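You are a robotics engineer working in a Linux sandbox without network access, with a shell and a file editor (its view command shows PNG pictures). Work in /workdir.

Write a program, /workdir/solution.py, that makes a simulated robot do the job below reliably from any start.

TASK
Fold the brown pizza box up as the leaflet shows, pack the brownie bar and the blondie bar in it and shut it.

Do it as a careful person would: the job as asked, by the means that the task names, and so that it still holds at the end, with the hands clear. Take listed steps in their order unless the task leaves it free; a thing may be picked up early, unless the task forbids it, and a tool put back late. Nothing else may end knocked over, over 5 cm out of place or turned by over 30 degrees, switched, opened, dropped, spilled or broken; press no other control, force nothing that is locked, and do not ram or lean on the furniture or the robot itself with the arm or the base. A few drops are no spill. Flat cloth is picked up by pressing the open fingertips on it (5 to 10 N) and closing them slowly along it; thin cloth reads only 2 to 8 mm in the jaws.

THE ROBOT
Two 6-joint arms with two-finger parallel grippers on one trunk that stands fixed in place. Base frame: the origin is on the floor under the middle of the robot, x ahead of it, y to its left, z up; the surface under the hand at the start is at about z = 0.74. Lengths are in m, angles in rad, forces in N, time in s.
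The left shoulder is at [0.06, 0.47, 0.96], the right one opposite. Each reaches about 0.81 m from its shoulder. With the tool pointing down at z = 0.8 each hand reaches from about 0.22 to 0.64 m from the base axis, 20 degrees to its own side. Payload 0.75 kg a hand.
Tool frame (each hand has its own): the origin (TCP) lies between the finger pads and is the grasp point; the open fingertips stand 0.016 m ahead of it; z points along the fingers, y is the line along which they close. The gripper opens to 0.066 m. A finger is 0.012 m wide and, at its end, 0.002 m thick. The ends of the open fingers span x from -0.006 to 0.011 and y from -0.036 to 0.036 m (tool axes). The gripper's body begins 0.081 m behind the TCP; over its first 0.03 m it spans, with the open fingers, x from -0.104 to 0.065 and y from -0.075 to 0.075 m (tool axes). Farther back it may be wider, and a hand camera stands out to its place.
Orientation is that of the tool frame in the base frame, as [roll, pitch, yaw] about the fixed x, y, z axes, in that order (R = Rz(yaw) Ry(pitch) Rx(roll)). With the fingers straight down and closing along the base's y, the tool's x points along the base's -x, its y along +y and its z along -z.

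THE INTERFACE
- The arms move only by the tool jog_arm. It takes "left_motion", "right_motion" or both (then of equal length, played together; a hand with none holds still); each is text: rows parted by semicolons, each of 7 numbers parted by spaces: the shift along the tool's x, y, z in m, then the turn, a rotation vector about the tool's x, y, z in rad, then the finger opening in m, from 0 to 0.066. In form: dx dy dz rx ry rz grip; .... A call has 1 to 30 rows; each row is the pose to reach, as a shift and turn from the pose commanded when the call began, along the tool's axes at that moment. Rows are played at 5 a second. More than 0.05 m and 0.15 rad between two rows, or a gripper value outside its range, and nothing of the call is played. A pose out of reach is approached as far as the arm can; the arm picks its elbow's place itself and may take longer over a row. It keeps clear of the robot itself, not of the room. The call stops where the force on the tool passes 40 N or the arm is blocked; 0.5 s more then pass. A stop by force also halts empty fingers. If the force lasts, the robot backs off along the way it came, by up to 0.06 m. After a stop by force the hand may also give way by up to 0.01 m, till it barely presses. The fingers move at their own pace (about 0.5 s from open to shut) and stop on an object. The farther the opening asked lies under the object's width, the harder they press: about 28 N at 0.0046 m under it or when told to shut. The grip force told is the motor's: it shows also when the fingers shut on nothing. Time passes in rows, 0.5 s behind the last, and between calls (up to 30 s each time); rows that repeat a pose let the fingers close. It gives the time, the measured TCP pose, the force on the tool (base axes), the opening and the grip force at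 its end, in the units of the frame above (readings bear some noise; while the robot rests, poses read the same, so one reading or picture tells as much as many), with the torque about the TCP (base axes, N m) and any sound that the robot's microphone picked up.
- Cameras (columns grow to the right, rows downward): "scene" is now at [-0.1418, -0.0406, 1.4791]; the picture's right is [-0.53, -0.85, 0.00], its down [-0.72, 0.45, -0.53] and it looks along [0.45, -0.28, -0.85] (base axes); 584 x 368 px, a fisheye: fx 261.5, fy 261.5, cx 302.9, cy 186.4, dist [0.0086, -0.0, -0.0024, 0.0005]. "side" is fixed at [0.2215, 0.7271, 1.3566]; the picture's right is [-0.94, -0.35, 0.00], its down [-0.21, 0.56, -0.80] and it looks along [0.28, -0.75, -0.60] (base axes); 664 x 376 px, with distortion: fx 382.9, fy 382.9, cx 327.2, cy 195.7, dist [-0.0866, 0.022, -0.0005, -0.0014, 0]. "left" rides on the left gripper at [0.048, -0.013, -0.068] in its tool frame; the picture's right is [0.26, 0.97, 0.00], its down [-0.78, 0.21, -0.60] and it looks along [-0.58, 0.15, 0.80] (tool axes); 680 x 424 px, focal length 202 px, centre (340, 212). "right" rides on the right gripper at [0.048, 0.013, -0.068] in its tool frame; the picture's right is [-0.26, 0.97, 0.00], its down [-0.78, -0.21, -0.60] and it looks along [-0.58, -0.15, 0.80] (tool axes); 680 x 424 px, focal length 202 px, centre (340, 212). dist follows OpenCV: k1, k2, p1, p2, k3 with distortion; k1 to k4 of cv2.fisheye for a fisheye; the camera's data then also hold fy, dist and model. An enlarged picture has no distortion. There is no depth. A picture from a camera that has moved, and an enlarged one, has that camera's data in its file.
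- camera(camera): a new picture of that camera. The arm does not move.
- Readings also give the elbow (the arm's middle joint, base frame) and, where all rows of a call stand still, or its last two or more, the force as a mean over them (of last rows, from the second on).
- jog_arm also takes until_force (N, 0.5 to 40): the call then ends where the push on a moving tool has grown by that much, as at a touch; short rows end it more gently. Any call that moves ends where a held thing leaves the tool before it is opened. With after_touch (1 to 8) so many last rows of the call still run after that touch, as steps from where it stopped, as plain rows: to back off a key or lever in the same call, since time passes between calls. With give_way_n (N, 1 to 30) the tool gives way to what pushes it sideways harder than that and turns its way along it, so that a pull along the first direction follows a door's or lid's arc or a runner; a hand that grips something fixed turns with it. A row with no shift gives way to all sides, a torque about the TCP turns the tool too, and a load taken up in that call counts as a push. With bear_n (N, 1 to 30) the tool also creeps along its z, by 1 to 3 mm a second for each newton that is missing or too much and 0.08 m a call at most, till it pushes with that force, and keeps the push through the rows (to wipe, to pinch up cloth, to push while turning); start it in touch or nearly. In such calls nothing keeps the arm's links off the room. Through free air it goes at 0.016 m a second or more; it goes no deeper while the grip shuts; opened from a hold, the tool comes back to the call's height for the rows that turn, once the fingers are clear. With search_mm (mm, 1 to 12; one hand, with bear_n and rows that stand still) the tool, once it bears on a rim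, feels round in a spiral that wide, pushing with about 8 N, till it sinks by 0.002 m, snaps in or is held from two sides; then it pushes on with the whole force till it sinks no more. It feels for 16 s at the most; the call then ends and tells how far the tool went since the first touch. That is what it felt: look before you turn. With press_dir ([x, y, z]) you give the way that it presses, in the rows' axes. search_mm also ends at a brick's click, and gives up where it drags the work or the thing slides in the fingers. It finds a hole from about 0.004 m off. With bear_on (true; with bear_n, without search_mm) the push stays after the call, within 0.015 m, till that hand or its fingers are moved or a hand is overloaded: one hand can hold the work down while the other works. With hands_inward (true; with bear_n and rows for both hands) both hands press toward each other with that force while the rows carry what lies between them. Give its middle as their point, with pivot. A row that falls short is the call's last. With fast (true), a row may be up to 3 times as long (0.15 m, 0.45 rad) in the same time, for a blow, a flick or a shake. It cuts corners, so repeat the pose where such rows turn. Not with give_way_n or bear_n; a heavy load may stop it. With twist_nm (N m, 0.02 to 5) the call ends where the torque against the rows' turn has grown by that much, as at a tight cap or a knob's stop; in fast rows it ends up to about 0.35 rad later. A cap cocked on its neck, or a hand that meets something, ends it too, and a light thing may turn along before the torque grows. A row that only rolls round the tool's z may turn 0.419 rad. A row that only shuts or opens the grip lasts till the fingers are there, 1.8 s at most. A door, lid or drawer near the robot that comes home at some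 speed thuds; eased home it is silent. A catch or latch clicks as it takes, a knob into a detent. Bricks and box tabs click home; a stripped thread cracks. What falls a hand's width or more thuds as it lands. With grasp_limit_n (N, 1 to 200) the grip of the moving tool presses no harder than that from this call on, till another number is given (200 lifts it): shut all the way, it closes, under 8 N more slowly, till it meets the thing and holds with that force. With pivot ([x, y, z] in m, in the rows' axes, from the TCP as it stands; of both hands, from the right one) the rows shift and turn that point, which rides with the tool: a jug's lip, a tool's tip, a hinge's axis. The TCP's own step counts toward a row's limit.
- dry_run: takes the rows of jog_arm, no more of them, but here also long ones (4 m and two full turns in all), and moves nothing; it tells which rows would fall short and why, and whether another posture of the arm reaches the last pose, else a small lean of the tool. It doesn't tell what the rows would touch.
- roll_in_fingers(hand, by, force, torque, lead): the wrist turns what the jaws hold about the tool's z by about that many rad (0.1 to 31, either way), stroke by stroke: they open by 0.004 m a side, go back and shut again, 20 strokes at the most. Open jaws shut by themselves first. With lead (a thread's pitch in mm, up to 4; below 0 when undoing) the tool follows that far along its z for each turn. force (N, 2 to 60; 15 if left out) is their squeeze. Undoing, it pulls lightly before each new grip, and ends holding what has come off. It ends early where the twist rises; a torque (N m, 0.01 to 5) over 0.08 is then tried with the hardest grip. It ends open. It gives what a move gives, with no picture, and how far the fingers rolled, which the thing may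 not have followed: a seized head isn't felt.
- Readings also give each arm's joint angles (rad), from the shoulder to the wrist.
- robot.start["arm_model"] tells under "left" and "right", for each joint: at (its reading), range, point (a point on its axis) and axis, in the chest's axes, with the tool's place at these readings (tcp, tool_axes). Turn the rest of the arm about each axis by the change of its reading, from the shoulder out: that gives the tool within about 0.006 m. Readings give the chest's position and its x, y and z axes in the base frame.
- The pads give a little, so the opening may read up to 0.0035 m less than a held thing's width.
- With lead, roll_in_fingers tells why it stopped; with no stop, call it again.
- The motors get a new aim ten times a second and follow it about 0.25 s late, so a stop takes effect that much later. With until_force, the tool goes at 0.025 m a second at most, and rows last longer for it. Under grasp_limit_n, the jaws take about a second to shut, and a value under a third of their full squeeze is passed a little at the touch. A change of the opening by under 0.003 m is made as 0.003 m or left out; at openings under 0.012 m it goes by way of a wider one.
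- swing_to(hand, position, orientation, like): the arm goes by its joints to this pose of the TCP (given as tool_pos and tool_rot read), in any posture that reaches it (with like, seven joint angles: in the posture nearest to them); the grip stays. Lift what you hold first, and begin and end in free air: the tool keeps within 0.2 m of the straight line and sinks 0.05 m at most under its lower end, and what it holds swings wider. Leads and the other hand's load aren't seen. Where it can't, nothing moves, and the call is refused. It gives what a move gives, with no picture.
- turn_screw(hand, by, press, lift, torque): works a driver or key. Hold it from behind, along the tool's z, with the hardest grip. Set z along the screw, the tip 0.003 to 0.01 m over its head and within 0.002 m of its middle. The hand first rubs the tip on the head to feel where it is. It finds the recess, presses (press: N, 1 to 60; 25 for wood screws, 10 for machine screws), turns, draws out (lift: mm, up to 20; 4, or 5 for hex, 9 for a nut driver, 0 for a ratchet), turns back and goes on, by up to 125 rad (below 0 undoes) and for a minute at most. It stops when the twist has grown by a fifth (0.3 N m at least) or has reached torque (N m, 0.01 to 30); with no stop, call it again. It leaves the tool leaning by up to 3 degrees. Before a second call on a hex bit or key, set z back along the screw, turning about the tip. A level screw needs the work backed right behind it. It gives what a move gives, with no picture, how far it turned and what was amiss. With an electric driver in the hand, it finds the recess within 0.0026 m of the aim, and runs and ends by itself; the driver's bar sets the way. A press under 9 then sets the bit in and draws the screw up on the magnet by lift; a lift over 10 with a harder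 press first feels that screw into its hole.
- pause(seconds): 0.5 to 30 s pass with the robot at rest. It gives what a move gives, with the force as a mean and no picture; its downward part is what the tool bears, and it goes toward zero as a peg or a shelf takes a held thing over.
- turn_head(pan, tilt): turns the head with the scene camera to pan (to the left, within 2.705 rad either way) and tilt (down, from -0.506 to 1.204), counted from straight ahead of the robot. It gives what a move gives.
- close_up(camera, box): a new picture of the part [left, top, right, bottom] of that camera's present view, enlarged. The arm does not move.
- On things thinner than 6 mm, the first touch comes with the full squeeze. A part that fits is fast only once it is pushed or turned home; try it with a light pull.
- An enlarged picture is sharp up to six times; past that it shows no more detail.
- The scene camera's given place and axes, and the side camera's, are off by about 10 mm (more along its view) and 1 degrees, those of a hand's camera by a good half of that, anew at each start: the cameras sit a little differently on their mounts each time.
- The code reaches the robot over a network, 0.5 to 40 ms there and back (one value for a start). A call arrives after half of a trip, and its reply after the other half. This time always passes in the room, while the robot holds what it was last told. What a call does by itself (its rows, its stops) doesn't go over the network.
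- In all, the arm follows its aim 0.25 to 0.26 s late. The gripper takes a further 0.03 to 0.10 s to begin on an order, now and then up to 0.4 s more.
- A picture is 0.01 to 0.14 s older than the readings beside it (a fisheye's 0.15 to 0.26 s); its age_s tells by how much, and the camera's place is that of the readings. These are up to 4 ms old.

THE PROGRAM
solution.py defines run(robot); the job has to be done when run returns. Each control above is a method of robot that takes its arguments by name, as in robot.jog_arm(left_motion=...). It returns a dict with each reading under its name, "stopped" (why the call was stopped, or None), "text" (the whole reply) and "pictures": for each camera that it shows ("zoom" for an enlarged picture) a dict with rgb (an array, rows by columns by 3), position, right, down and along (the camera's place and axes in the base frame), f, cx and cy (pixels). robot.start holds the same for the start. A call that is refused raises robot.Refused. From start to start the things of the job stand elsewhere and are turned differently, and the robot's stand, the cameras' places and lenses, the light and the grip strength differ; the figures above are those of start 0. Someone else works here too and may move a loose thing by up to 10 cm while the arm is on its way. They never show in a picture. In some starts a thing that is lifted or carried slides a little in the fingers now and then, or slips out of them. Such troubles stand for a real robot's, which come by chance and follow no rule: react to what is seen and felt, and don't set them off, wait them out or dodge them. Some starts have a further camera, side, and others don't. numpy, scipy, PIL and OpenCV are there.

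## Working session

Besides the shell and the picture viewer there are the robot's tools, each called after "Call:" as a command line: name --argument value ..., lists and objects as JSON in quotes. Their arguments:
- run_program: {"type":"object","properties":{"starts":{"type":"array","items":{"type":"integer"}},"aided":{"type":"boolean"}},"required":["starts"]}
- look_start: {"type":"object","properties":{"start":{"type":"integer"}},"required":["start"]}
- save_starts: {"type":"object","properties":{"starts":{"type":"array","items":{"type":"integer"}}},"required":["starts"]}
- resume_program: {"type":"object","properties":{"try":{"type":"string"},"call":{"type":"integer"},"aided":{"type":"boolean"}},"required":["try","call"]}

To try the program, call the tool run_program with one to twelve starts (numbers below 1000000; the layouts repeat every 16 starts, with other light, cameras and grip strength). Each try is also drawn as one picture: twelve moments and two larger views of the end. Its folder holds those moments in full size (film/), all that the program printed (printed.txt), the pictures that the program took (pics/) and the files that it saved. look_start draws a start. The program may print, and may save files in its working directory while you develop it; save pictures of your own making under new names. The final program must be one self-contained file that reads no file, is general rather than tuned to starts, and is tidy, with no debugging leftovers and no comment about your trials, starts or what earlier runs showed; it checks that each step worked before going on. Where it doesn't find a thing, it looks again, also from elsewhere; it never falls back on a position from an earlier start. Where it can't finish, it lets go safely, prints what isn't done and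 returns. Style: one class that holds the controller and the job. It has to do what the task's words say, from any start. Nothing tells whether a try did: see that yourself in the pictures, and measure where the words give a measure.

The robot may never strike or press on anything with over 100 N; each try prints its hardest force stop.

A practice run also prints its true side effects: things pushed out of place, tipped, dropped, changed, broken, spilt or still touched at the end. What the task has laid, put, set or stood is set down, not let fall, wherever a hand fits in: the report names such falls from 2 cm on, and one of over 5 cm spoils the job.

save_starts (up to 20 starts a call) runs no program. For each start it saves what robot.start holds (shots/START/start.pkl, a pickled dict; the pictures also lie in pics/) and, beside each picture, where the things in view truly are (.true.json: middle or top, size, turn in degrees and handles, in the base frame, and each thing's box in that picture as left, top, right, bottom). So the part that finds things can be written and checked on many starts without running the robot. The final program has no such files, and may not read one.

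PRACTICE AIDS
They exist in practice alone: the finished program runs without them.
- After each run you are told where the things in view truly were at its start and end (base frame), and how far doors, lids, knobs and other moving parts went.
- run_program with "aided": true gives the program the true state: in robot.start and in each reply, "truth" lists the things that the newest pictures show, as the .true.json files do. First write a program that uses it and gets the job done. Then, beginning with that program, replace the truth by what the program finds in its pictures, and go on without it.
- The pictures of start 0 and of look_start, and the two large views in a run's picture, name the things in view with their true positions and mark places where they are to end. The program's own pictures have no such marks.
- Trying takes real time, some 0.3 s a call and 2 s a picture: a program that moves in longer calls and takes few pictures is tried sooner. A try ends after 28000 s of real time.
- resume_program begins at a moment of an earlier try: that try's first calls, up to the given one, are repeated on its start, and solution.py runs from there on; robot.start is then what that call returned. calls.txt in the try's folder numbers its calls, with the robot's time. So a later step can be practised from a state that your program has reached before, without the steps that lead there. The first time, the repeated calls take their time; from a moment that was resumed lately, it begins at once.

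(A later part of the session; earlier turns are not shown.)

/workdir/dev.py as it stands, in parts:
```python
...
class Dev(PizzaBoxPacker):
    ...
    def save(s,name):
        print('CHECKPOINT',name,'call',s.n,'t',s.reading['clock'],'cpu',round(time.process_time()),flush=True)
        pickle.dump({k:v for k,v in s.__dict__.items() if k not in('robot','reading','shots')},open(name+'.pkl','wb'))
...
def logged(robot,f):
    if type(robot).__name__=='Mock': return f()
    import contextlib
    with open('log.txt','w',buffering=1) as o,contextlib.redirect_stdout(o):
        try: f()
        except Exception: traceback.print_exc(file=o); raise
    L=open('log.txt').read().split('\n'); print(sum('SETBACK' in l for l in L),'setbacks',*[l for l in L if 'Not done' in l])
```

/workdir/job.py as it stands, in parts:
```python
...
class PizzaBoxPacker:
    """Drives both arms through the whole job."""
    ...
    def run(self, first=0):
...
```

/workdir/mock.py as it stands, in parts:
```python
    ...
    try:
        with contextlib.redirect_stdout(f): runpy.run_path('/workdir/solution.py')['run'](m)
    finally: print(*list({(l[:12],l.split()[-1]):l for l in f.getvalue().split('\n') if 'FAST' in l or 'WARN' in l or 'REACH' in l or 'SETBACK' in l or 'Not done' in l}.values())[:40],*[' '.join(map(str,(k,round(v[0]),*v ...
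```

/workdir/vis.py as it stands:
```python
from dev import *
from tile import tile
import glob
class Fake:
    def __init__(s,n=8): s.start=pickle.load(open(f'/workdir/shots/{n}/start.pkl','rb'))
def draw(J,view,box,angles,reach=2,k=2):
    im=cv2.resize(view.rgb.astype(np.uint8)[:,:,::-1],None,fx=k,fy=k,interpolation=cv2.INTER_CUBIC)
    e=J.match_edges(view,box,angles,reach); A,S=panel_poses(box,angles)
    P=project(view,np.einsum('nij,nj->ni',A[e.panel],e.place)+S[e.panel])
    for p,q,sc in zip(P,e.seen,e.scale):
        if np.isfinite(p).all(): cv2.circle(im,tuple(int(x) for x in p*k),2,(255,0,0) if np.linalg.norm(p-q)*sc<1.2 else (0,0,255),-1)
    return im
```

```bash
cd /workdir && sed -n 1010,1330p job.py
```

```text
        self.hold(self.other(arm), -70 * sign, v, (-0.05 - 0.27 * sign, 0.08 - 0.55 * sign), force=27)
        self.pry(arm, sweep(name, 0, 40), np.array([143.0 * sign, v, 0]), -sign * U, 52, 23 + 9 * sign)

    def crease_side(self, name, peak):
        """Bends a side wall far over and holds it there, so that it springs back to about upright."""
        sign = SIDES[name.split()[0]]
        arm = self.left if sign > 0 else self.right
        if arm.force.any():
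            self.stand_by(arm)
        self.hold(self.other(arm), *((-20, -70, (-0.12, -0.4)) if sign > 0 else (40, 84, (-0.1, 0.55))))
        inward, hinge = -sign * U, np.array([91.0 * sign, 62 * arm.sign, CARD / 2])
        axes, corner = self.hook(arm, inward, 23 + 9 * sign)

        def wall(angle, radius=38):
            return hinge + radius * (sin(angle) * Z - cos(angle) * inward) - sin(angle) * inward - cos(angle) * Z

        self.hover(arm, wall(15, 62) + 50 * Z, axes, corner, OPEN)
        self.line(arm, wall(15, 60), axes, corner)
        for angle in np.linspace(30, 125, 12):
            self.line(arm, wall(angle), tip=corner)
        self.settle(arm, tries=1)
        self.note('125', arm, corner, wall(125))
        self.line(arm, wall(peak), tip=corner, rows=3)
        self.settle(arm, tries=3)
        self.call('pause', seconds=4)
        self.note('peak', arm, corner, wall(peak))
        self.line(arm, wall(105), tip=corner)
        self.line(arm, wall(60, 42), tip=corner)
        self.rise(arm, 90)
        self.settle(arm, tries=1)
        self.locate(arm, sweep(name, 30, 86))

    def raise_sides(self):
        self.drag(WALL_WORK)
        for name in ('near side', 'far side'):
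            if self.angles[name] < 15:
                self.pry_side(name)
        for name in ('far side', 'near side'):
            self.bend(name, 85, 141, self.crease_side)

    def pinch_fold(self, arm, name, spot, fingers, camera, peak, seconds=4):
        """Pinches a panel at a spot and bends it over its hinge, so that it springs back to 0.6 of that."""
        def grasp(angle, back=0):
            sides = {side: np.interp(angle, (60, 120), (self.angles[side], 89)) for side in ('near side', 'far side')}
            point, axes = self.on_panel(name, spot, {**sides, name: angle})
            return point - back * (axes @ jaws)[:, 2], axes @ jaws

        jaws = tool_axes(fingers, np.cross(fingers, camera))
        self.hover(arm, *grasp(self.angles[name], 55), grip=36)
        start = self.angles[name]
        self.line(arm, *grasp(start), step=12)
        self.line(arm, grip=0)
        self.line(arm, rows=3)
        for angle in np.linspace(start, peak, int(peak - start) // 6 + 1):
            self.line(arm, *grasp(angle))
        self.play()
        self.call('pause', seconds=seconds)
        self.note('peak', arm, TIP, grasp(peak)[0])
        for angle in np.linspace(peak, 0.6 * peak, 10):
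            self.line(arm, *grasp(angle))
        self.line(arm, grip=OPEN / 2)
        self.line(arm, rows=2)
        self.line(arm, *grasp(0.6 * peak, 60), grip=OPEN)
        self.settle(arm, tries=1)
        self.locate(arm, [{name: angle} for angle in (0.6 * peak - 4, 0.45 * peak, start)])

    def fold_ear(self, name, peak):
        which, end, _ = name.split()
        arm, sign = self.right if end == 'front' else self.left, SIDES[which]
        if end == 'front':
            self.hold(self.left, 40, 84, (-0.1, 0.55))
        else:
            self.stand_by(arm)
            self.clamp(6 - 62 * sign, 15)
        fingers = -sign * U - 0.12 * (1 + sign) * arm.sign * V
        self.pinch_fold(arm, name, (119 * sign, 127 * arm.sign), fingers, sign * arm.sign * V, peak)
        if end == 'back':
            self.stand_by(arm)
            self.unclamp()

    def fold_front_ears(self):
        self.drag(WALL_WORK)
        for which in SIDES:
            self.bend(which + ' front ear', 75, 135, self.fold_ear)

    def raise_front(self):
        arm = self.right
        self.hold(self.left, 40, 84, (-0.1, 0.55))
        if self.angles['front'] > 30:
            return
        self.pry(arm, FRONT_STATES[-3:], np.array([76, -202.3, 0]), V, 54, 8)
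        axes = self.facing(arm, -Z + 0.55 * V, V)
        corner = TIP - V * np.sign(axes[1, 1]) * OPEN / 2
        self.line(arm, np.array([0, -215.0, 55]), axes, corner)
        self.line(arm, np.array([0, -212.0, 5]), tip=corner, step=10)
        self.line(arm, np.array([0, -178.0, 7]), tip=corner, step=8)
        for angle in range(12, 91, 6):
            self.line(arm, np.array([0, -95.5 - 72 * cos(angle), 72 * sin(angle)]), tip=corner, force=V * angle / 70)
        self.settle(arm, tries=1)
        self.call('pause', seconds=3)
        self.note('front up', arm, corner)
        self.line(arm, np.array([0, -135.0, 65]), tip=corner)
        self.line(arm, np.array([0, -185.0, 65]), tip=corner)
        self.rise(arm, 125)
        self.settle(arm, tries=1)
        self.locate(arm, FRONT_STATES[-5:])
        if self.angles['front'] < 30:
            raise Setback('the front wall did not come up')

    def astride(self, upper, lower):
        """The right hand's pose that has its fingertips at two points, one either side of a crease along u."""
        return dict(point=(upper + lower) / 2, grip=np.linalg.norm(upper - lower),
                    axes=self.facing(self.right, np.cross(upper - lower, U), upper - lower))

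    def roll_inner_wall(self):
        """One finger pushes the inner wall over and, when that is level, draws the front wall back against
        the other finger, so that the ears slip under. The jaws end shut on the double wall."""
        arm = self.right
        poses = [self.astride(np.array([55.0, *step[:2]]), np.array([55.0, *step[2:]])) for step in ROLL]
        self.travel(arm, **poses[0])
        self.settle(arm, tries=1)
        for attempt in itertools.count():
            for pose in poses[1:11 if attempt else 10]:
                self.line(arm, **pose, step=8, rows=3)
            self.line(arm, rows=6)
            self.play()
            self.note(f'roll {self.opening(arm):.0f}', arm, TIP, pose['point'])
            if attempt and self.pose(arm, TIP)[0][2] < 49 + attempt:
                break
            for pose in poses[8::-1]:
                self.line(arm, **pose, step=12)
            if attempt == 3:
                self.play()
                raise Setback('the inner wall catches on the ears')
            self.play()  # dev
            self.note('back')
        for pose in poses[11:]:
            self.line(arm, **pose, step=8, rows=3)
        self.line(arm, grip=0, rows=3)
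        self.line(arm, rows=4)
        self.play()
        self.note(f'pinch {self.opening(arm):.1f}', arm)
        if self.pose(arm, TIP)[0][2] > 40 or not 3 < self.opening(arm) < 9:
            raise Setback('the inner wall did not come down')

    def press_tabs(self):
        """Presses on top of the lightly pinched double wall until its tabs sit in their slots."""
        arm, spot, aside = self.left, np.array([-55, -88, 57.0]), np.array([-70, 30, 110.0])
        self.let_go(arm)
        self.limit_grip(self.right, 3)
        self.travel(arm, aside, self.facing(arm, np.array([0.36, -0.4, -1]), U), grip=0)
        self.line(arm, spot + 18 * Z)
        self.settle(arm)
        self.line(arm, spot, step=5)
        self.line(arm, force=-30 * Z)
        self.line(arm, rows=3)
        self.play()
        self.note(f'pressed {self.opening(self.right):.1f}', arm)
        self.line(self.right, grip=OPEN, rows=3)
        self.play(grasp_limit_n=200)
        self.let_go(arm, 75)
        self.line(arm, aside)
        self.stand_by(arm)
        self.rise(self.right, 90)

    def lock_front(self):
        """Raises the front wall and rolls the inner wall over the ears, until the tabs are heard or seen to be in."""
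        def latched():
            return self.angles['front'] > 80 and (self.clicks > 1 or self.angles['top'] + self.angles['inner'] > 172)

        self.drag(WALL_WORK)
        if not latched():
            self.raise_front()
            self.clicks = 0
            self.roll_inner_wall()
            self.press_tabs()
            self.look([LOCKED, *FRONT_STATES[1:]])
        if not latched():
            raise Setback('the tabs did not catch')
        self.locked = True
        self.angles.update(LOCKED)

    def fold_back_ears(self):
        self.drag(WALL_WORK)
        for which in SIDES:
            self.bend(which + ' back ear', 85, 150, self.fold_ear)

    def clamp(self, u, force):
        """Holds the box down by its front wall with the right hand."""
        arm = self.right
        self.travel(arm, np.array([u, -92.3, 33]), self.facing(arm, -Z, V), grip=40)
        self.settle(arm)
        self.line(arm, grip=0, rows=4)
        self.line(arm, force=-force * Z)
        self.play()

    def unclamp(self):
        self.line(self.right, rows=2)
        self.line(self.right, grip=40, rows=4)
        self.rise(self.right, 90)

    def pry_lid(self):
        """Lifts the flat lid by friction on the flap's edge, so far that it stays ajar."""
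        arm, edge = self.left, np.array([0, 374.3, 0])
        axes, corner = self.hook(arm, -V, 8)
        for attempt in range(7):
            self.hover(arm, edge + 40 * V + 130 * Z, axes, corner, OPEN, [AJAR_STATES])
            if self.on_panel('flap', edge[:2])[0][2] > 15:
                return
            self.hover(arm, edge + 8 * V + 45 * Z, axes, corner)
            start = self.catch(arm, edge + 5 * (attempt % 3) * U, -V, corner, 13)
            for angle in (0.3, 0.6, 1, 1.5, 2.2, 3, 4, 5, *range(7, 30, 2), *range(30, 52, 3)):
                along = cos(angle) * V + sin(angle) * Z
                self.line(arm, start + 227.6 * (along - V), tip=corner, force=-np.interp(angle, (30, 50), (13, 6)) * along)
            self.play()
            self.note('up', arm, corner, start + 227.6 * (along - V))
            self.line(self.right, force=self.right.force[2] * Z)
            self.line(arm, rows=10)
            for angle, radius in ((42, 235), (33, 255), (28, 285)):
                self.line(arm, (0, 146.7, 0) + radius * (cos(angle) * V + sin(angle) * Z), tip=corner)
        raise Setback('the lid would not come off the table')

    def raise_back(self):
        """Takes the lid by its flap and pulls the back wall upright with it."""
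        arm, ajar = self.left, self.angles['back'] + self.angles['lid']

        def grasp(back, away=0):
            lid, flap = (np.interp(back, (0, 40, 90), angles) for angles in ((ajar, 8, 10), (50 - ajar, 15, -20)))
            point, axes = self.on_panel('flap', (0, 350), {'back': back, 'lid': lid, 'flap': flap})
            return point + away * axes[:, 1], self.facing(arm, -axes[:, 1], axes[:, 2])

        axes = grasp(0)[1]
        lower = TIP - V * np.sign(axes[2, 1]) * 20
        outside, under = (np.maximum(self.on_panel('flap', (0, v))[0] + shift, (-np.inf, 0, 2))
                          for v, shift in ((374, 14 * (V - Z)), (355, -9 * Z)))
        self.travel(arm, outside + 6 * Z, axes, lower, grip=40, height=outside[2] + 60)
        self.settle(arm, tries=1)
        self.line(arm, outside, tip=lower, step=4)
        self.line(arm, under, tip=lower, step=6)
        self.line(arm, *grasp(0), grip=0, rows=6)
        self.line(arm, rows=3)
        self.play()
        self.note('pinched', arm)
        for back in range(0, 91, 5):
            self.line(arm, *grasp(back), force=np.interp(back, (20, 70), (0, 6)) * (cos(back) * V + sin(back) * Z))
        self.play()
        self.call('pause', seconds=4)
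        self.note('held', arm)
        for back in range(85, 49, -5):
            self.line(arm, *grasp(back))
        self.line(arm, grip=40, rows=3)
        self.line(arm, *grasp(50, 70), grip=OPEN)
        self.settle(arm, tries=1)
        self.locate(arm, AJAR_STATES)

    def raise_lid(self):
        if self.angles['back'] < 15:
            self.drag(LID_WORK)
            self.hold_floor()
            self.pry_lid()
            self.raise_back()
        if self.angles['back'] < 15:
            raise Setback('the back wall did not come up')

    def hold_floor(self):
        """Holds the box down while its lid is worked on, unless the bars weigh it down."""
        if not self.packed:
            self.hold(self.right, 0, -20, (-0.1, -0.35), force=21, closing=V)

    def fold_lid_part(self, name, peak):
        self.hold_floor()
        if name == 'flap':
            self.pinch_fold(self.left, name, (0, 355), -V, -U, peak)
        else:
            sign = SIDES[name.split()[0]]
            if self.angles[name] < 35:
                self.pinch_fold(self.left, name, (122 * sign, 297), -V + 0.12 * sign * U, sign * U, 100, 0.5)
            if self.angles[name] > 35:
                self.pinch_fold(self.left, name, (125 * sign, 299), -V - (0.3 * sign + 0.04) * U, sign * U, peak, 12)

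    def fold_lid(self):
        self.drag(LID_WORK, 30)
        for which in SIDES:
            self.bend(which + ' wing', 91, 154, self.fold_lid_part)
        self.bend('flap', 60, 115, self.fold_lid_part)
        self.park(*self.arms)

    # --------------------------------------------------------------- packing

    def in_box(self, place):
        """A place and turn on the table as a point and axes in the box's frame."""
        origin, frame = self.box_frame()
        return (np.array([*place[:2], TABLE]) - origin) @ frame, turn(Z, place[2] - self.box[2])

    def spot_bar(self, name):
        """Finds a bar with the scene camera."""
        for view in self.scene_views():
            if (place := self.find_bar(view, name, WALL_WORK, 600, 4)) is not None:
                return place
        raise Setback(f'the {name} bar is nowhere to be seen')

    def blank_distance(self, places, boxes):
        """How far places on the table are from the blank as it slides through those poses."""
        edges = np.vstack([EDGES.place[:, :2] @ turn(Z, box[2])[:2, :2].T + box[:2] for box in boxes])
        covered = [blank_panel((places - box[:2]) @ turn(Z, box[2])[:2, :2]) > 0 for box in boxes]
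        return cKDTree(edges).query(places)[0] * ~np.any(covered, 0)

    def free_places(self, place, boxes):
        """The roomiest places for a bar on the bare table, clear of the blank and easily reached by the nearer arm."""
        top = self.from_above(self.overview, 0, WALL_WORK, 400, 4)
        own = (abs((top.places - place[:2]) @ turn(Z, place[2])[:2, :2]) < BAR[:2] / 2 + 20).all(2)
        free = (own | (top.light > 0.5) & (top.yellow + top.red < 0.25)) & (self.blank_distance(top.places, boxes) > 20)
        room = cv2.distanceTransform(np.uint8(np.pad(free, 1)), cv2.DIST_L2, 5)[1:-1, 1:-1] * top.cell
        reach = top.places - (60, 470 * np.sign(place[1]))
        room = np.min([sample(room, (top.places + step * unit(reach) - top.places[0, 0]) / top.cell + 0.5)
                       for step in (-42, 0, 42)], 0)
        worth = np.minimum(room, 60) - 0.15 * np.maximum(np.linalg.norm(reach, axis=2) - 530, 0)
        worth = worth - 0.02 * np.linalg.norm(top.places - place[:2], axis=2)
        goals = np.dstack([top.places, np.degrees(np.arctan2(reach[..., 1], reach[..., 0]))])[room > 36]
        return goals[np.argsort(-worth[room > 36])[:40:8]]
```

```bash
cd /workdir && sed -n 1330,1612p job.py; cat dev.py; cat solution.py; cat mk.sh; cat e.py
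```

```text
    def comfortable(self, arm, point, axes):
        """Whether a hand can come down to a pose with a bent arm and wrist, clear of the robot's plate."""
        origin, frame = self.box_frame()
        point, axes = origin + frame @ (point - axes @ TIP), frame @ axes
        corners = point + HAND @ axes.T
        postures = np.array([inverse(point + up * Z, axes, arm.sign, UPRIGHT) for up in (0, 75)])
        return ((postures > JOINT_LOW + (0.1, 0.1, 0.24, 0.1, 2.2, 0.15)).all() and (postures < JOINT_HIGH - 0.12).all()
                and ((corners[:, 0] > PLATE[0] + 15) | (corners[:, 2] > PLATE[1] + 8)).all())

    def plan_move(self, place, goals, steepest):
        """The most upright way to take a bar to one of the goals: the arm, its tool's axes in the bar's
        frame at either end, and the goal. None if there is no way."""
        leans = itertools.product((9, 0, 18, -9, -18, *range(22, steepest + 1, 4)), (0, 6, -6, 12, -12),
                                  (0, 4, -4, 8, -8, 12, -12))
        leans = sorted(leans, key=lambda lean: abs(lean[0] - 5) + 4 * abs(lean[1]) + 1.5 * abs(lean[2]))
        point, axes = self.in_box(place)
        for goal, (along, *asides), arm in itertools.product(goals, leans, (self.right, self.left)):
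            first, last = (tool_axes((sin(along), sin(aside), -cos(along)), V) for aside in asides)
            end, end_axes = self.in_box(goal)
            for take in (first, turn(Z, 180) @ first):
                if self.comfortable(arm, point + 8 * Z, axes @ take) and self.comfortable(arm, end + 8 * Z, end_axes @ last):
                    return SimpleNamespace(arm=arm, take=take, put=last, goal=goal)
        return None

    def holds_bar(self, arm):
        return 41 < self.opening(arm) < 57 and self.reading[arm.name + '_grip_force'] > 1.5

    def pick_bar(self, name, place, planner):
        """Grips a bar gently across its middle and lifts it; returns the planner's way of moving it."""
        height, arm = 80, None
        for _ in range(12):
            if height > 40:
                plan = planner(place)
                if not plan:
                    raise Setback(f'the {name} bar is out of reach')
                if arm and arm is not plan.arm:
                    self.park(arm)
            point, axes = self.in_box(place)
            self.travel(plan.arm, point + height * Z, axes @ plan.take, grip=OPEN, height=height if arm is plan.arm else 90)
            arm = plan.arm
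            self.settle(arm)
            seen = self.find_bar(self.hand_view(arm), name, place, 180, 1.5)
            if seen is None:
                place, height, arm = self.spot_bar(name), 80, None
                continue
            change = seen - place
            change[2] = (change[2] + 90) % 180 - 90
            place = place + change
            if np.linalg.norm(change) > (40 if height > 40 else 10):
                height = 80
            elif height > 40:
                height = 36
            elif self.grip_bar(arm, place, plan.take):
                return plan
            else:
                height = 80
        raise Setback(f'the {name} bar could not be picked up')

    def grip_bar(self, arm, place, grasp):
        point, axes = self.in_box(place)
        self.line(arm, point + 30 * Z, axes @ grasp)
        self.line(arm, point + 8 * Z, step=8)
        self.settle(arm)
        self.limit_grip(arm, 4)
        self.line(arm, grip=0)
        self.line(arm, rows=6)
        self.play()
        self.note(f"gripped {self.reading[arm.name + '_grip_width']} {self.reading[arm.name + '_grip_force']}", arm, TIP, point)
        if self.holds_bar(arm):
            self.line(arm, point + 30 * Z, step=6)
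            self.play()
        if not self.holds_bar(arm):
            self.line(arm, grip=OPEN, rows=3)
        return self.holds_bar(arm)

    def move_bar(self, name, place, planner):
        """Takes a bar to where the planner says; returns where it is then seen."""
        plan = self.pick_bar(name, place, planner)
        arm, (point, axes) = plan.arm, self.in_box(plan.goal)
        self.travel(arm, point + 70 * Z, axes @ plan.put, height=75)
        self.settle(arm, tries=1)
        if self.holds_bar(arm):
            self.line(arm, point + 24 * Z, step=12)
            self.settle(arm, tries=1)
            self.line(arm, point + (8 + 15 * abs(plan.put[1, 2])) * Z, step=4)
            self.line(arm, rows=2)
            self.play()
            self.note('down', arm, TIP, point)
        self.line(arm, grip=61, rows=4)
        self.line(arm, rows=2)
        self.rise(arm, 80)
        self.limit_grip(arm, 200)
        self.line(arm, grip=OPEN)
        self.settle(arm, tries=1)
        if self.lies_inside(plan.goal):
            self.locate(arm)
        seen = self.find_bar(self.hand_view(arm), name, plan.goal, 150, 1.5)
        self.park(arm)
        return self.spot_bar(name) if seen is None else seen

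    def clear_table(self):
        """Moves a bar aside if it lies where the blank is to be folded."""
        boxes = np.linspace(self.box, WALL_WORK, 6)
        outline = np.array(list(itertools.product(np.linspace(-0.5, 0.5, 5), repeat=2))) * BAR[:2]
        for name in BARS:
            place = self.spot_bar(name)
            for attempt in itertools.count():
                gap = self.blank_distance(place[:2] + outline @ turn(Z, place[2])[:2, :2].T, boxes).min()
                self.note(f'gap {gap:.0f}')
                if gap > 5:
                    break
                if attempt == 3:
                    raise Setback(f'the {name} bar is in the way')
                place = self.move_bar(name, place, lambda start: self.plan_move(start, self.free_places(start, boxes), 34))

    def lies_inside(self, place):
        point, axes = self.in_box(place)
        return (abs(point[:2]) + abs(axes[:2, :2]) @ BAR[:2] / 2 < 80).all()

    def plan_packing(self, place):
        """A way for a bar into the box or, if it lies too far off for that, to a nearer place."""
        slots = [v for v in (42, -30) if all(abs(v - taken) > 55 for taken in self.packed.values())]
        return (self.plan_move(place, [self.box + turn(Z, self.box[2]) @ (0, v, 0) for v in slots], 26)
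                or self.plan_move(place, self.free_places(place, [self.box]), 34))

    def pack(self):
        for name in BARS:
            if name not in self.packed:
                place = self.spot_bar(name)
                for attempt in itertools.count():
                    if self.lies_inside(place):
                        break
                    if attempt == 4:
                        raise Setback(f'the {name} bar is not in the box')
                    place = self.move_bar(name, place, self.plan_packing)
                self.note(f'packed {self.in_box(place)[0]} {place[2] - self.box[2]:.0f}')
                self.packed[name] = self.in_box(place)[0][1]

    # -------------------------------------------------------------- shutting

    def behind_lid(self, along, back, lid):
        point, axes = self.on_panel('lid', (0, 146.7 + along), {'back': back, 'lid': lid})
        return point - 3 * axes[:, 2]

    def swing_lid(self):
        """Pushes the lid over from behind until its wings are in, while the right hand stops the box."""
        arm, stop = self.left, self.right
        back, lid = self.angles['back'], self.angles['lid']
        states = [state for state in LID_SWING if sum(state[1:]) > back + lid] or LID_SWING[-1:]
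        if back + lid < 45:
            approach = self.behind_lid(182, back, lid) + np.array([(0, 40, 30), (0, 14, -30), (0, -12, -24)])
        else:
            outward = sin(back + lid) * V - cos(back + lid) * Z
            approach = self.behind_lid(states[0][0], back, lid) + np.outer((45, 25, 8), outward)
        self.travel(arm, approach[0], self.facing(arm, -V * sin(55) - Z * cos(55), U), grip=0)
        self.line(arm, approach[1])
        self.travel(stop, np.array([0, -125.0, 60]), self.facing(stop, V * sin(52) - Z * cos(52), U), grip=OPEN)
        self.settle(arm, stop, tries=1)
        self.line(stop, np.array([0, -110.0, 26]))
        self.line(stop, np.array([0, -98.0, 26]), step=4)
        self.line(arm, approach[2])
        for state in states:
            self.line(arm, self.behind_lid(*state), step=10 if state[2] < 50 else 6)
            if state[2] == 45:
                self.line(arm, rows=2)
                self.play()
                self.note('wings', arm, TIP, self.behind_lid(*state))
                if (self.pose(arm, TIP)[0] - self.behind_lid(*state)) @ unit(V + Z) > 8:
                    raise Setback('the wings did not go in')
        self.play()
        self.angles.update(back=90.0, lid=64.0)

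    def straddle(self, lid, flap, above=0):
        """The right hand's pose with one fingertip on the lid and the other on its flap."""
        spots = (self.on_panel(name, (0, v), {'lid': lid, 'flap': flap}) for name, v in (('lid', 294), ('flap', 357)))
        return self.astride(*(point - axes[:, 2] + above * Z for point, axes in spots))

    def tuck_flap(self):
        """The right jaws take the lid over, squeeze its flap in and bring both down, while the left hand
        backs the box."""
        stop, arm, flap = self.left, self.right, self.angles['flap']
        self.line(arm, np.array([0, -135.0, 45]))
        self.line(arm, np.array([0, -135.0, 130]))
        self.line(arm, **self.straddle(64, flap, 35))
        self.settle(arm, tries=1)
        self.line(arm, **self.straddle(64, flap, 8), step=10)
        self.line(arm, **self.straddle(68, flap + 4), step=5)
        self.play()
        self.note('landed', arm, TIP, self.straddle(68, flap + 4)['point'])
        for point in ((0, 50, 105), (0, 125, 70), (0, 115, 38)):
            self.line(stop, np.array(point), step=14)
        self.settle(stop, tries=1)
        self.line(stop, np.array([0, 96.5, 38]), force=-1.5 * V, step=4)
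        self.play()
        self.note('backed', stop)
        for state in ((68, 85), (69, 100), (71, 111), (75, 113), (81, 110)):
            self.line(arm, **self.straddle(*state), force=1.5 * V, rows=3)
        self.play()
        self.note('tucked', arm, TIP, self.straddle(*state)['point'])
        for lid, tilt, grip in ((82, 20, 42), (82, 8, OPEN), (86, 8, OPEN), (90, 8, OPEN)):
            way = cos(tilt) * V + sin(tilt) * Z
            point = self.behind_lid(148, 90, lid) - 2 * Z - way * grip / 2
            self.line(arm, point, self.facing(arm, np.cross(way, U), way), grip=grip, rows=3)
        self.settle(arm, tries=3)
        self.call('pause', seconds=4)
        self.note('pressed', arm, TIP, point)
        self.line(stop, rows=4)
        self.line(stop, np.array([0, 130.0, 50]), step=6)
        self.line(stop, np.array([0, 200.0, 100]))
        self.play()
        self.line(arm, point + 25 * Z, step=6)
        self.line(arm, np.array([0, -170.0, 170]))
        self.park(stop)
        self.angles.update(back=88.0, lid=92.0, flap=88.0)

    def shut(self):
        if self.angles['back'] + self.angles['lid'] < 120:
            self.fold_lid()
        self.swing_lid()
        self.tuck_flap()
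        self.look(LID_STATES)
        if self.angles['back'] + self.angles['lid'] < 175:
            raise Setback('the lid does not stay shut')

    # --------------------------------------------------------------- the job

    def prepare(self):
        """Finds the blank, makes room for it and brings it within easy reach of both arms."""
        self.survey(90)
        self.calibrate()
        self.clear_table()
        start = self.box
        self.drag(WALL_WORK, 14)
        if np.linalg.norm(self.box[:2] - start[:2]) > 100:
            self.park(*self.arms)
            self.calibrate()

    def stages(self):
        """The job in the leaflet's order: what is done, by which method, and in which states that may leave the folds."""
        def either(part, high):
            return [sweep(f'{which} {part}', 0, high) for which in SIDES]

        flap = sweep('flap', 0, 70)
        return [('finding the box', self.prepare, []),
                ('raising the side walls', self.raise_sides, either('side', 85)),
                ('folding the front ears in', self.fold_front_ears, either('front ear', 80)),
                ('locking the front wall', self.lock_front, [[LOCKED, *FRONT_STATES[1:]]]),
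                ('folding the back ears in', self.fold_back_ears, either('back ear', 86)),
                ('raising the back wall', self.raise_lid, [AJAR_STATES]),
                ('folding the wings and the flap in', self.fold_lid, [LID_STATES[-4:], *either('wing', 92), flap]),
                ('packing the bars', self.pack, [LID_STATES[-4:]]),
                ('shutting the lid', self.shut, [LID_STATES, [{'flap': 62}, {'flap': 88}]])]

    def persist(self, step, unknowns):
        """Does a stage. After a setback the hands draw back, the box is found anew and the stage goes on."""
        for attempt in range(5):
            try:
                if attempt:
                    self.withdraw()
                if attempt and unknowns:
                    self.find_anew(*unknowns)
                return step()
            except (Setback, self.robot.Refused) as trouble:
                self.note(f'SETBACK {trouble}')
                last = trouble
        raise Setback(last)

    def run(self, first=0):
        stages = self.stages()
        for number, (_, step, unknowns) in enumerate(stages):
            if number < first:  # dev
                continue  # dev
            try:
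                self.persist(step, unknowns)
                self.save(f'stage{number}')
            except Setback as trouble:
                print(f'Not done ({trouble}):', ', '.join(what for what, _, _ in stages[number:]))
                break
        try:
            self.withdraw()
        except (Setback, self.robot.Refused) as trouble:
            print(f'The hands could not be parked ({trouble}).')
"""dev harness: truth, checkpoints"""
import pickle,sys,time,os,traceback
from job import *
np.set_printoptions(precision=1,suppress=True,linewidth=220)
def nm(n):
    n=n.replace('brown pizza box ','').replace('left','near').replace('right','far').replace('lid wing','wing').replace('lid flap','flap')
    return {'front wall':'front','wall top':'top','inner wall':'inner','back wall':'back'}.get(n,n)
SHORT=lambda n:''.join(w[0] for w in n.split()).upper() if ' ' in n else n
def where():
    f=sys._getframe(1); names=[]
    while f: names.append(f.f_code.co_name); f=f.f_back
    return '/'.join([n for n in names if n not in('note_lean','solve','queue','line','play','settle','call','jog_arm','travel','swing','rise','warn','persist','run','bend','hover') and n[0] not in '_<'][:2])
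class Dev(PizzaBoxPacker):
    d=np.zeros(3)
    def __init__(s,robot,state=None):
        s.mock=(type(robot).__name__=='Mock'); s.n=0; s.truth={}; s.shots=[]; s.shown={}
        super().__init__(robot); s.absorb(robot.start)
        if state:
            s.__dict__.update(pickle.load(open('/workdir/runs/'+state+'.pkl','rb'))); s.shown={}; s.absorb(robot.start); s.mock=(type(robot).__name__=='Mock')
            if s.mock:
                for a in s.arms: robot.put(a.name,a.sent)
                s.reading=robot.st
            s.n0=s.n
    def resync(s):
        for a in s.arms: a.aim=s.joints(a); a.sent=a.aim-JOINT_SAG; a.force=NONE; a.grip=1000*s.reading[a.name+'_grip_width']
        if not s.mock: s.angles.update(s.true_angles())
    def absorb(s,r):
        for t in r.get('truth') or []: s.truth[nm(t['name'])]=t
    def call(s,control,**a):
        s.n+=1; r=super().call(control,**a); s.absorb(r)
        if r.get('stopped'): print('STOPPED',s.n,where(),r['stopped'][:90])
        if not s.mock:
            for l in r.get('text','').split('\n'):
                if 'lick' in l or 'thud' in l: print('SOUND',s.n,l[:100])
        if control=='jog_arm' and ('short' in r.get('text','') or 'clear' in r.get('text','')): print('TEXT',[l for l in r['text'].split('\n') if 'short' in l or 'clear' in l])
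        return r
    def save(s,name):
        print('CHECKPOINT',name,'call',s.n,'t',s.reading['clock'],'cpu',round(time.process_time()),flush=True)
        pickle.dump({k:v for k,v in s.__dict__.items() if k not in('robot','reading','shots')},open(name+'.pkl','wb'))
    def true_box(s):
        t=s.truth['brown pizza box']; y=t['yaw']; a=None
        for n in('back','front'):
            if n in s.truth and a is None:
                ax=s.truth[n]['axis']; a=np.degrees(np.arctan2(ax[1],ax[0])); a=(a+90)%180-90
        y=y+90*np.round((a-y)/90)
        if abs(a-y)<.6: y=a
        return np.array([t['centre'][0]*1000,t['centre'][1]*1000,y])
    def true_angles(s): return {n:s.truth[n]['now'] for n in PANELS if n in s.truth and 'now' in s.truth[n]}
    def fit(s,views,box,angles,*a):
        if s.mock: return SimpleNamespace(views=views,box=s.box,angles=s.angles,good=200,expected=200,share=1,score=1,cover=0)
        return super().fit(views,box,angles,*a)
    def box_view(s): return s.overview if s.mock else super().box_view()
    def queue(s,arm,joints,grip,force):
        super().queue(arm,joints,grip,NONE if s.mock else force); arm.force=force
        if s.mock and not s.__dict__.get('quick'):
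            from mock import cloud
            from scipy.spatial import cKDTree
            G=np.stack(np.meshgrid(np.arange(-142,143,6.),np.arange(-204,376,6.),[0.]),-1).reshape(-1,3); k=blank_panel(G).astype(int)-1; G,k=G[k>=0],k[k>=0]
            A,S=panel_poses(s.box,s.angles); P=np.einsum('nij,nj->ni',A[k],G)+S[k]
            d,i=cKDTree(P).query(cloud(joints+arm.offsets,arm.sign,grip,False)); j=d.argmin()
            if d[j]<6: print('WARN box',arm.name,list(PANELS)[k[i[j]]].replace(' ','_'),round(d[j]),where())
    def find_bar(s,view,name,*a):
        t=s.truth.get(name+' bar'); tr=t and np.array([*np.array(t['centre'][:2])*1000,t['yaw']])
        if s.mock:
            B=s.__dict__.setdefault('mbars',{})
            if a[1]==150: B[name]=a[0]; print('WARN moved',name,a[0],s.robot.calls)
            return B.get(name,tr)
        p=super().find_bar(view,name,*a)
        if t and p is not None and abs(tr-p).max()>8: print('   true-seen',tr-p)
        return p
    def holds_bar(s,arm): return (s.mock and sys._getframe(1).f_code.co_name!='withdraw') or super().holds_bar(arm)
    def opening(s,arm): return 5 if s.mock and sys._getframe(1).f_code.co_name=='roll_inner_wall' else super().opening(arm)
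    def find_fingers(s,*a):
        if not s.mock: return super().find_fingers(*a)
    def adjust(s,*a):
        if s.mock: return 0
        return super().adjust(*a)
    def calibrate(s):
        super().calibrate()
        for arm in s.arms: print('  ',np.degrees(arm.offsets),arm.mount[:3],np.degrees(arm.mount[3:]))
    def find_box(s,view,turns,state):
        if s.mock: return SimpleNamespace(score=1,share=1,place=s.true_box() if turns==90 else s.box)
        return super().find_box(view,turns,state)
    def free_places(s,*a):
        if not s.mock: return super().free_places(*a)
        top=s.from_above
        def clean(*b):
            t=top(*b); x,y=np.moveaxis(t.places,-1,0); on=(x+y>250)&(x-y<872+(s.robot.n!=9)*100) if s.robot.n in(3,9,14) else (y>-500)&(x>230)
            t.light=1.*on; t.yellow=t.red=0*t.light
            for n in BARS:
                p=s.find_bar(None,n,0,0); t.light[(abs((t.places-p[:2])@turn(Z,p[2])[:2,:2])<BAR[:2]/2+6).all(-1)]=0
            return t
        s.from_above=clean; r=super().free_places(*a); del s.from_above; return r
    def interpret(s,views,choices,slack):
        if s.mock and choices:
            f=sys._getframe(3); f=f.f_back if f.f_code.co_name=='hover' else f; who=f.f_code.co_name; k=next(iter(choices[0][0])); n=f.f_locals.get('attempt',0)
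            s.angles.update({'pry':{k if k!='front' else 'inner':25*n},'crease_side':{k:85},'raise_front':{'front':50},
                'pry_lid':{'flap':26*n,'lid':7*n},'raise_back':dict(back=30,lid=8,flap=0)}.get(who,choices[0][0]))
        return super().interpret(views,choices,slack)
    def note_lean(s,arm,m):
        d=np.degrees(np.linalg.norm(m[3:])/30); k=(arm.name,where()); L=s.__dict__.setdefault('leans',{})
        if d>L.get(k,0)+3: L[k]=d; print('WARN lean',arm.name,round(d),round(np.linalg.norm(m[:3]),1),where())
    def note_fit(s,views,fit,choices,slack):
        if s.mock: return
        small=[SimpleNamespace(**{**vars(v),'rgb':np.float16(v.rgb)}) for v in views]
        pickle.dump(dict(views=small,choices=choices,slack=slack,locked=s.locked,box=s.truth and s.true_box(),angles=s.true_angles(),est=s.box.copy(),est_angles=dict(s.angles),who=where()),open(f'fit{s.n:03d}.pkl','wb'))
        o=[f'  fit#{s.n} {sys._getframe(3).f_code.co_name} {fit.good}/{fit.expected}','' if fit.share>=.5 else 'UNSURE','dbox',fit.box-s.box]
        if s.truth:
            A=s.true_angles(); o+=['true-fit',s.true_box()-fit.box,' '.join(f'{SHORT(k)}:{fit.angles[k]:.0f}/{A[k]:.0f}' for k in A if abs(fit.angles[k]-A[k])>2.5 or abs(fit.angles[k]-s.angles[k])>4)]
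        else: o+=[' '.join(f'{SHORT(k)}:{v:.0f}' for k,v in fit.angles.items() if abs(v-s.angles[k])>4)]
        print(*o,flush=True)
    def note(s,tag,arm=None,tip=TIP,goal=None):
        o=[tag]
        if arm is not None:
            p=s.pose(arm,tip)[0]; o+=[p] if goal is None else ['err',p-goal]
        if s.truth:
            A=s.true_angles(); o.append(' '.join(f'{SHORT(k)}={v:.0f}' for k,v in A.items() if abs(v-s.shown.get(k,0))>1.5))
            s.shown.update({k:v for k,v in A.items() if abs(v-s.shown.get(k,0))>1.5})
            d=s.true_box()-s.box
            if abs(d-s.d).max()>1.0: o+=['BOX',d]; s.d=d
            if s.truth['brown pizza box'].get('tilt'): o+=['TILT',s.truth['brown pizza box']['tilt']]
        print(*o,flush=True)
def logged(robot,f):
    if type(robot).__name__=='Mock': return f()
    import contextlib
    with open('log.txt','w',buffering=1) as o,contextlib.redirect_stdout(o):
        try: f()
        except Exception: traceback.print_exc(file=o); raise
    L=open('log.txt').read().split('\n'); print(sum('SETBACK' in l for l in L),'setbacks',*[l for l in L if 'Not done' in l])
import sys; sys.path.insert(0,'/workdir')
from dev import *
def run(robot):
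    logged(robot,lambda:Dev(robot).run())
#!/bin/bash
cd /workdir; printf '%s\n' "$@" | xargs -P2 -I{} sh -c 'python3 mock.py {} 2>&1 | tr -s " " > tmp/m{}.txt'
for n in "$@"; do echo "== $n"; grep -v "fold_ear 1[0-9] \|press_tabs.* 1[0-9] \|pry.* [3-9] call\|pry.* 1[0-9] call\|right flap\|\[407.7\|\[420.2" tmp/m$n.txt; done
"""edit helper: from e import *; rep(a,b); cut(first,last,new); done()"""
class S: s=open('/workdir/job.py').read()
def rep(a,b,n=1):
    assert S.s.count(a)==n,(S.s.count(a),a); S.s=S.s.replace(a,b)
def cut(first,last,new):
    i=S.s.index(first); j=S.s.index(last,i+1) if last else len(S.s); S.s=S.s[:i]+new+S.s[j:]
def done(): open('/workdir/job.py','w').write(S.s); compile(S.s,'job','exec')
```

```bash
cd /workdir && cat > build.py <<'EOF'
"""job.py -> solution.py (tidy final); `build.py dev` writes the dev stub instead"""
import sys,re,ast,subprocess
if sys.argv[1:]==['dev']:
    open('/workdir/solution.py','w').write("import sys; sys.path.insert(0,'/workdir')\nfrom dev import *\ndef run(robot):\n    logged(robot,lambda:Dev(robot).run())\n"); sys.exit()
out=[]
for l in open('/workdir/job.py').read().split('\n'):
    t=l.strip()
    if t.startswith(('self.note','self.save(')) or t.endswith('# dev'): continue
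    out.append(l.replace('def run(self, first=0):','def run(self):'))
s='\n'.join(out).rstrip()+'\n\n\ndef run(robot):\n    PizzaBoxPacker(robot).run()\n'
compile(s,'solution','exec'); assert 'note' not in s.replace('denote','') and 'truth' not in s
open('/workdir/solution.py','w').write(s); open('/workdir/final.py','w').write(s)
# unused names
tree=ast.parse(s); loads={n.id for n in ast.walk(tree) if isinstance(n,ast.Name) and isinstance(n.ctx,ast.Load)}|{n.attr for n in ast.walk(tree) if isinstance(n,ast.Attribute) and isinstance(n.ctx,ast.Load)}
for f in ast.walk(tree):
    if isinstance(f,ast.FunctionDef):
        if f.name not in loads and f.name not in('__init__','run'): print('unused function',f.name)
        L={n.id for n in ast.walk(f) if isinstance(n,ast.Name) and isinstance(n.ctx,ast.Load)}
        for n in ast.walk(f):
            k=n.id if isinstance(n,ast.Name) and isinstance(n.ctx,ast.Store) else n.arg if isinstance(n,ast.arg) else None
            if k and k not in L and k not in('_','self'): print('unused',k,'in',f.name)
for n in tree.body:
    if isinstance(n,ast.Assign):
        for m in ast.walk(n.targets[0]):
            if isinstance(m,ast.Name) and m.id not in loads: print('unused constant',m.id)
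print(len(s.split('\n')),'lines; longest',max(map(len,s.split('\n'))))
EOF
python3 build.py && python3 -c "import solution"; cat lg.py; cat fv.py
```

```text
1579 lines; longest 134
"""lg.py RUNGLOB [first-last stage]: compact log; fits only where a fold is off by >9 deg or unsure"""
import sys,re,glob
lo,hi=(map(int,sys.argv[2].split('-')) if len(sys.argv)>2 else (0,9))
quiet=len(sys.argv)>3
for d in sorted(glob.glob('/workdir/runs/'+sys.argv[1]+'*')):
    print('==',d.split('/')[-1]); st=0
    for l in open(d+'/log.txt'):
        l=re.sub(r'\s+',' ',l.strip()); l=l.replace('[ ','[').replace('. ',' ').replace('.]',']').replace(' ]',']')
        if l.startswith('CHECKPOINT'):
            st=int(l.split()[1][5:])+1
            if lo<=st-1<=hi: print(l)
            continue
        if not lo<=st<=hi: continue
        if re.match(r'\d+ of \d+|level|lag|true-seen|\[',l): continue
        if l.startswith('fit#'):
            bad=[m for m in re.findall(r'(\w+):(-?\d+)/(-?\d+)',l) if abs(int(m[1])-int(m[2]))>9]
            if not bad and 'UNSURE' not in l: continue
            l=' '.join(l.split()[:3])+(' UNSURE ' if 'UNSURE' in l else ' ')+' '.join(f'{a}:{b}/{c}' for a,b,c in bad)
        elif quiet and not re.match('SETBACK|STOPPED|Not done|Trace|The |.*Error',l): continue
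        print(' ',re.sub(r' BOX \[.*?\]','',l)[:150])
"""fv.py RUN:n ... : views of a fit dump with overlay (blue good edges); T=1 starts from the truth"""
from vis import *
def load(f):
    d=pickle.load(open(f,'rb'))
    for v in d['views']: v.rgb=np.float32(v.rgb)
    return d
def setup(d):
    J=PizzaBoxPacker(Fake(0)); J.box=d['est']; J.angles=dict(d['est_angles']); J.locked=d['locked']; return J
def overlay(J,v,box,angles,k=1.5):
    im=cv2.resize(np.uint8(np.clip(v.rgb*220,0,255))[:,:,::-1],None,fx=k,fy=k,interpolation=cv2.INTER_CUBIC)
    poses=panel_poses(box,angles); e=J.match_edges(v,poses,2)
    for p in project(v,edge_points(poses)):
        if np.isfinite(p).all() and abs(p).max()<3000: cv2.circle(im,tuple(int(x) for x in p*k),1,(0,0,255),-1)
    for p,m in zip(project(v,e.points),e.misses):
        if abs(m)<1.2: cv2.circle(im,tuple(int(x) for x in p*k),2,(255,0,0),-1)
    return im
if __name__=='__main__':
    ims=[]
    for a in sys.argv[1:]:
        r,n=a.split(':'); d=load(f'runs/{r}/fit{int(n):03d}.pkl'); J=setup(d); A=d['angles']
        if os.environ.get('T'): J.angles.update(A); d['choices']=()
        f=J.interpret(d['views'],d['choices'],d['slack'])
        print(a,f.good,f.expected,round(f.cover),round(f.score),d['box']-f.box,' '.join(f'{SHORT(k)}:{f.angles[k]:.0f}/{A[k]:.0f}' for k in A if abs(f.angles[k]-A[k])>3))
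        ims+=[overlay(J,v,f.box,f.angles) for v in f.views]
    tile(ims,cols=2,w=900,h=540)
```

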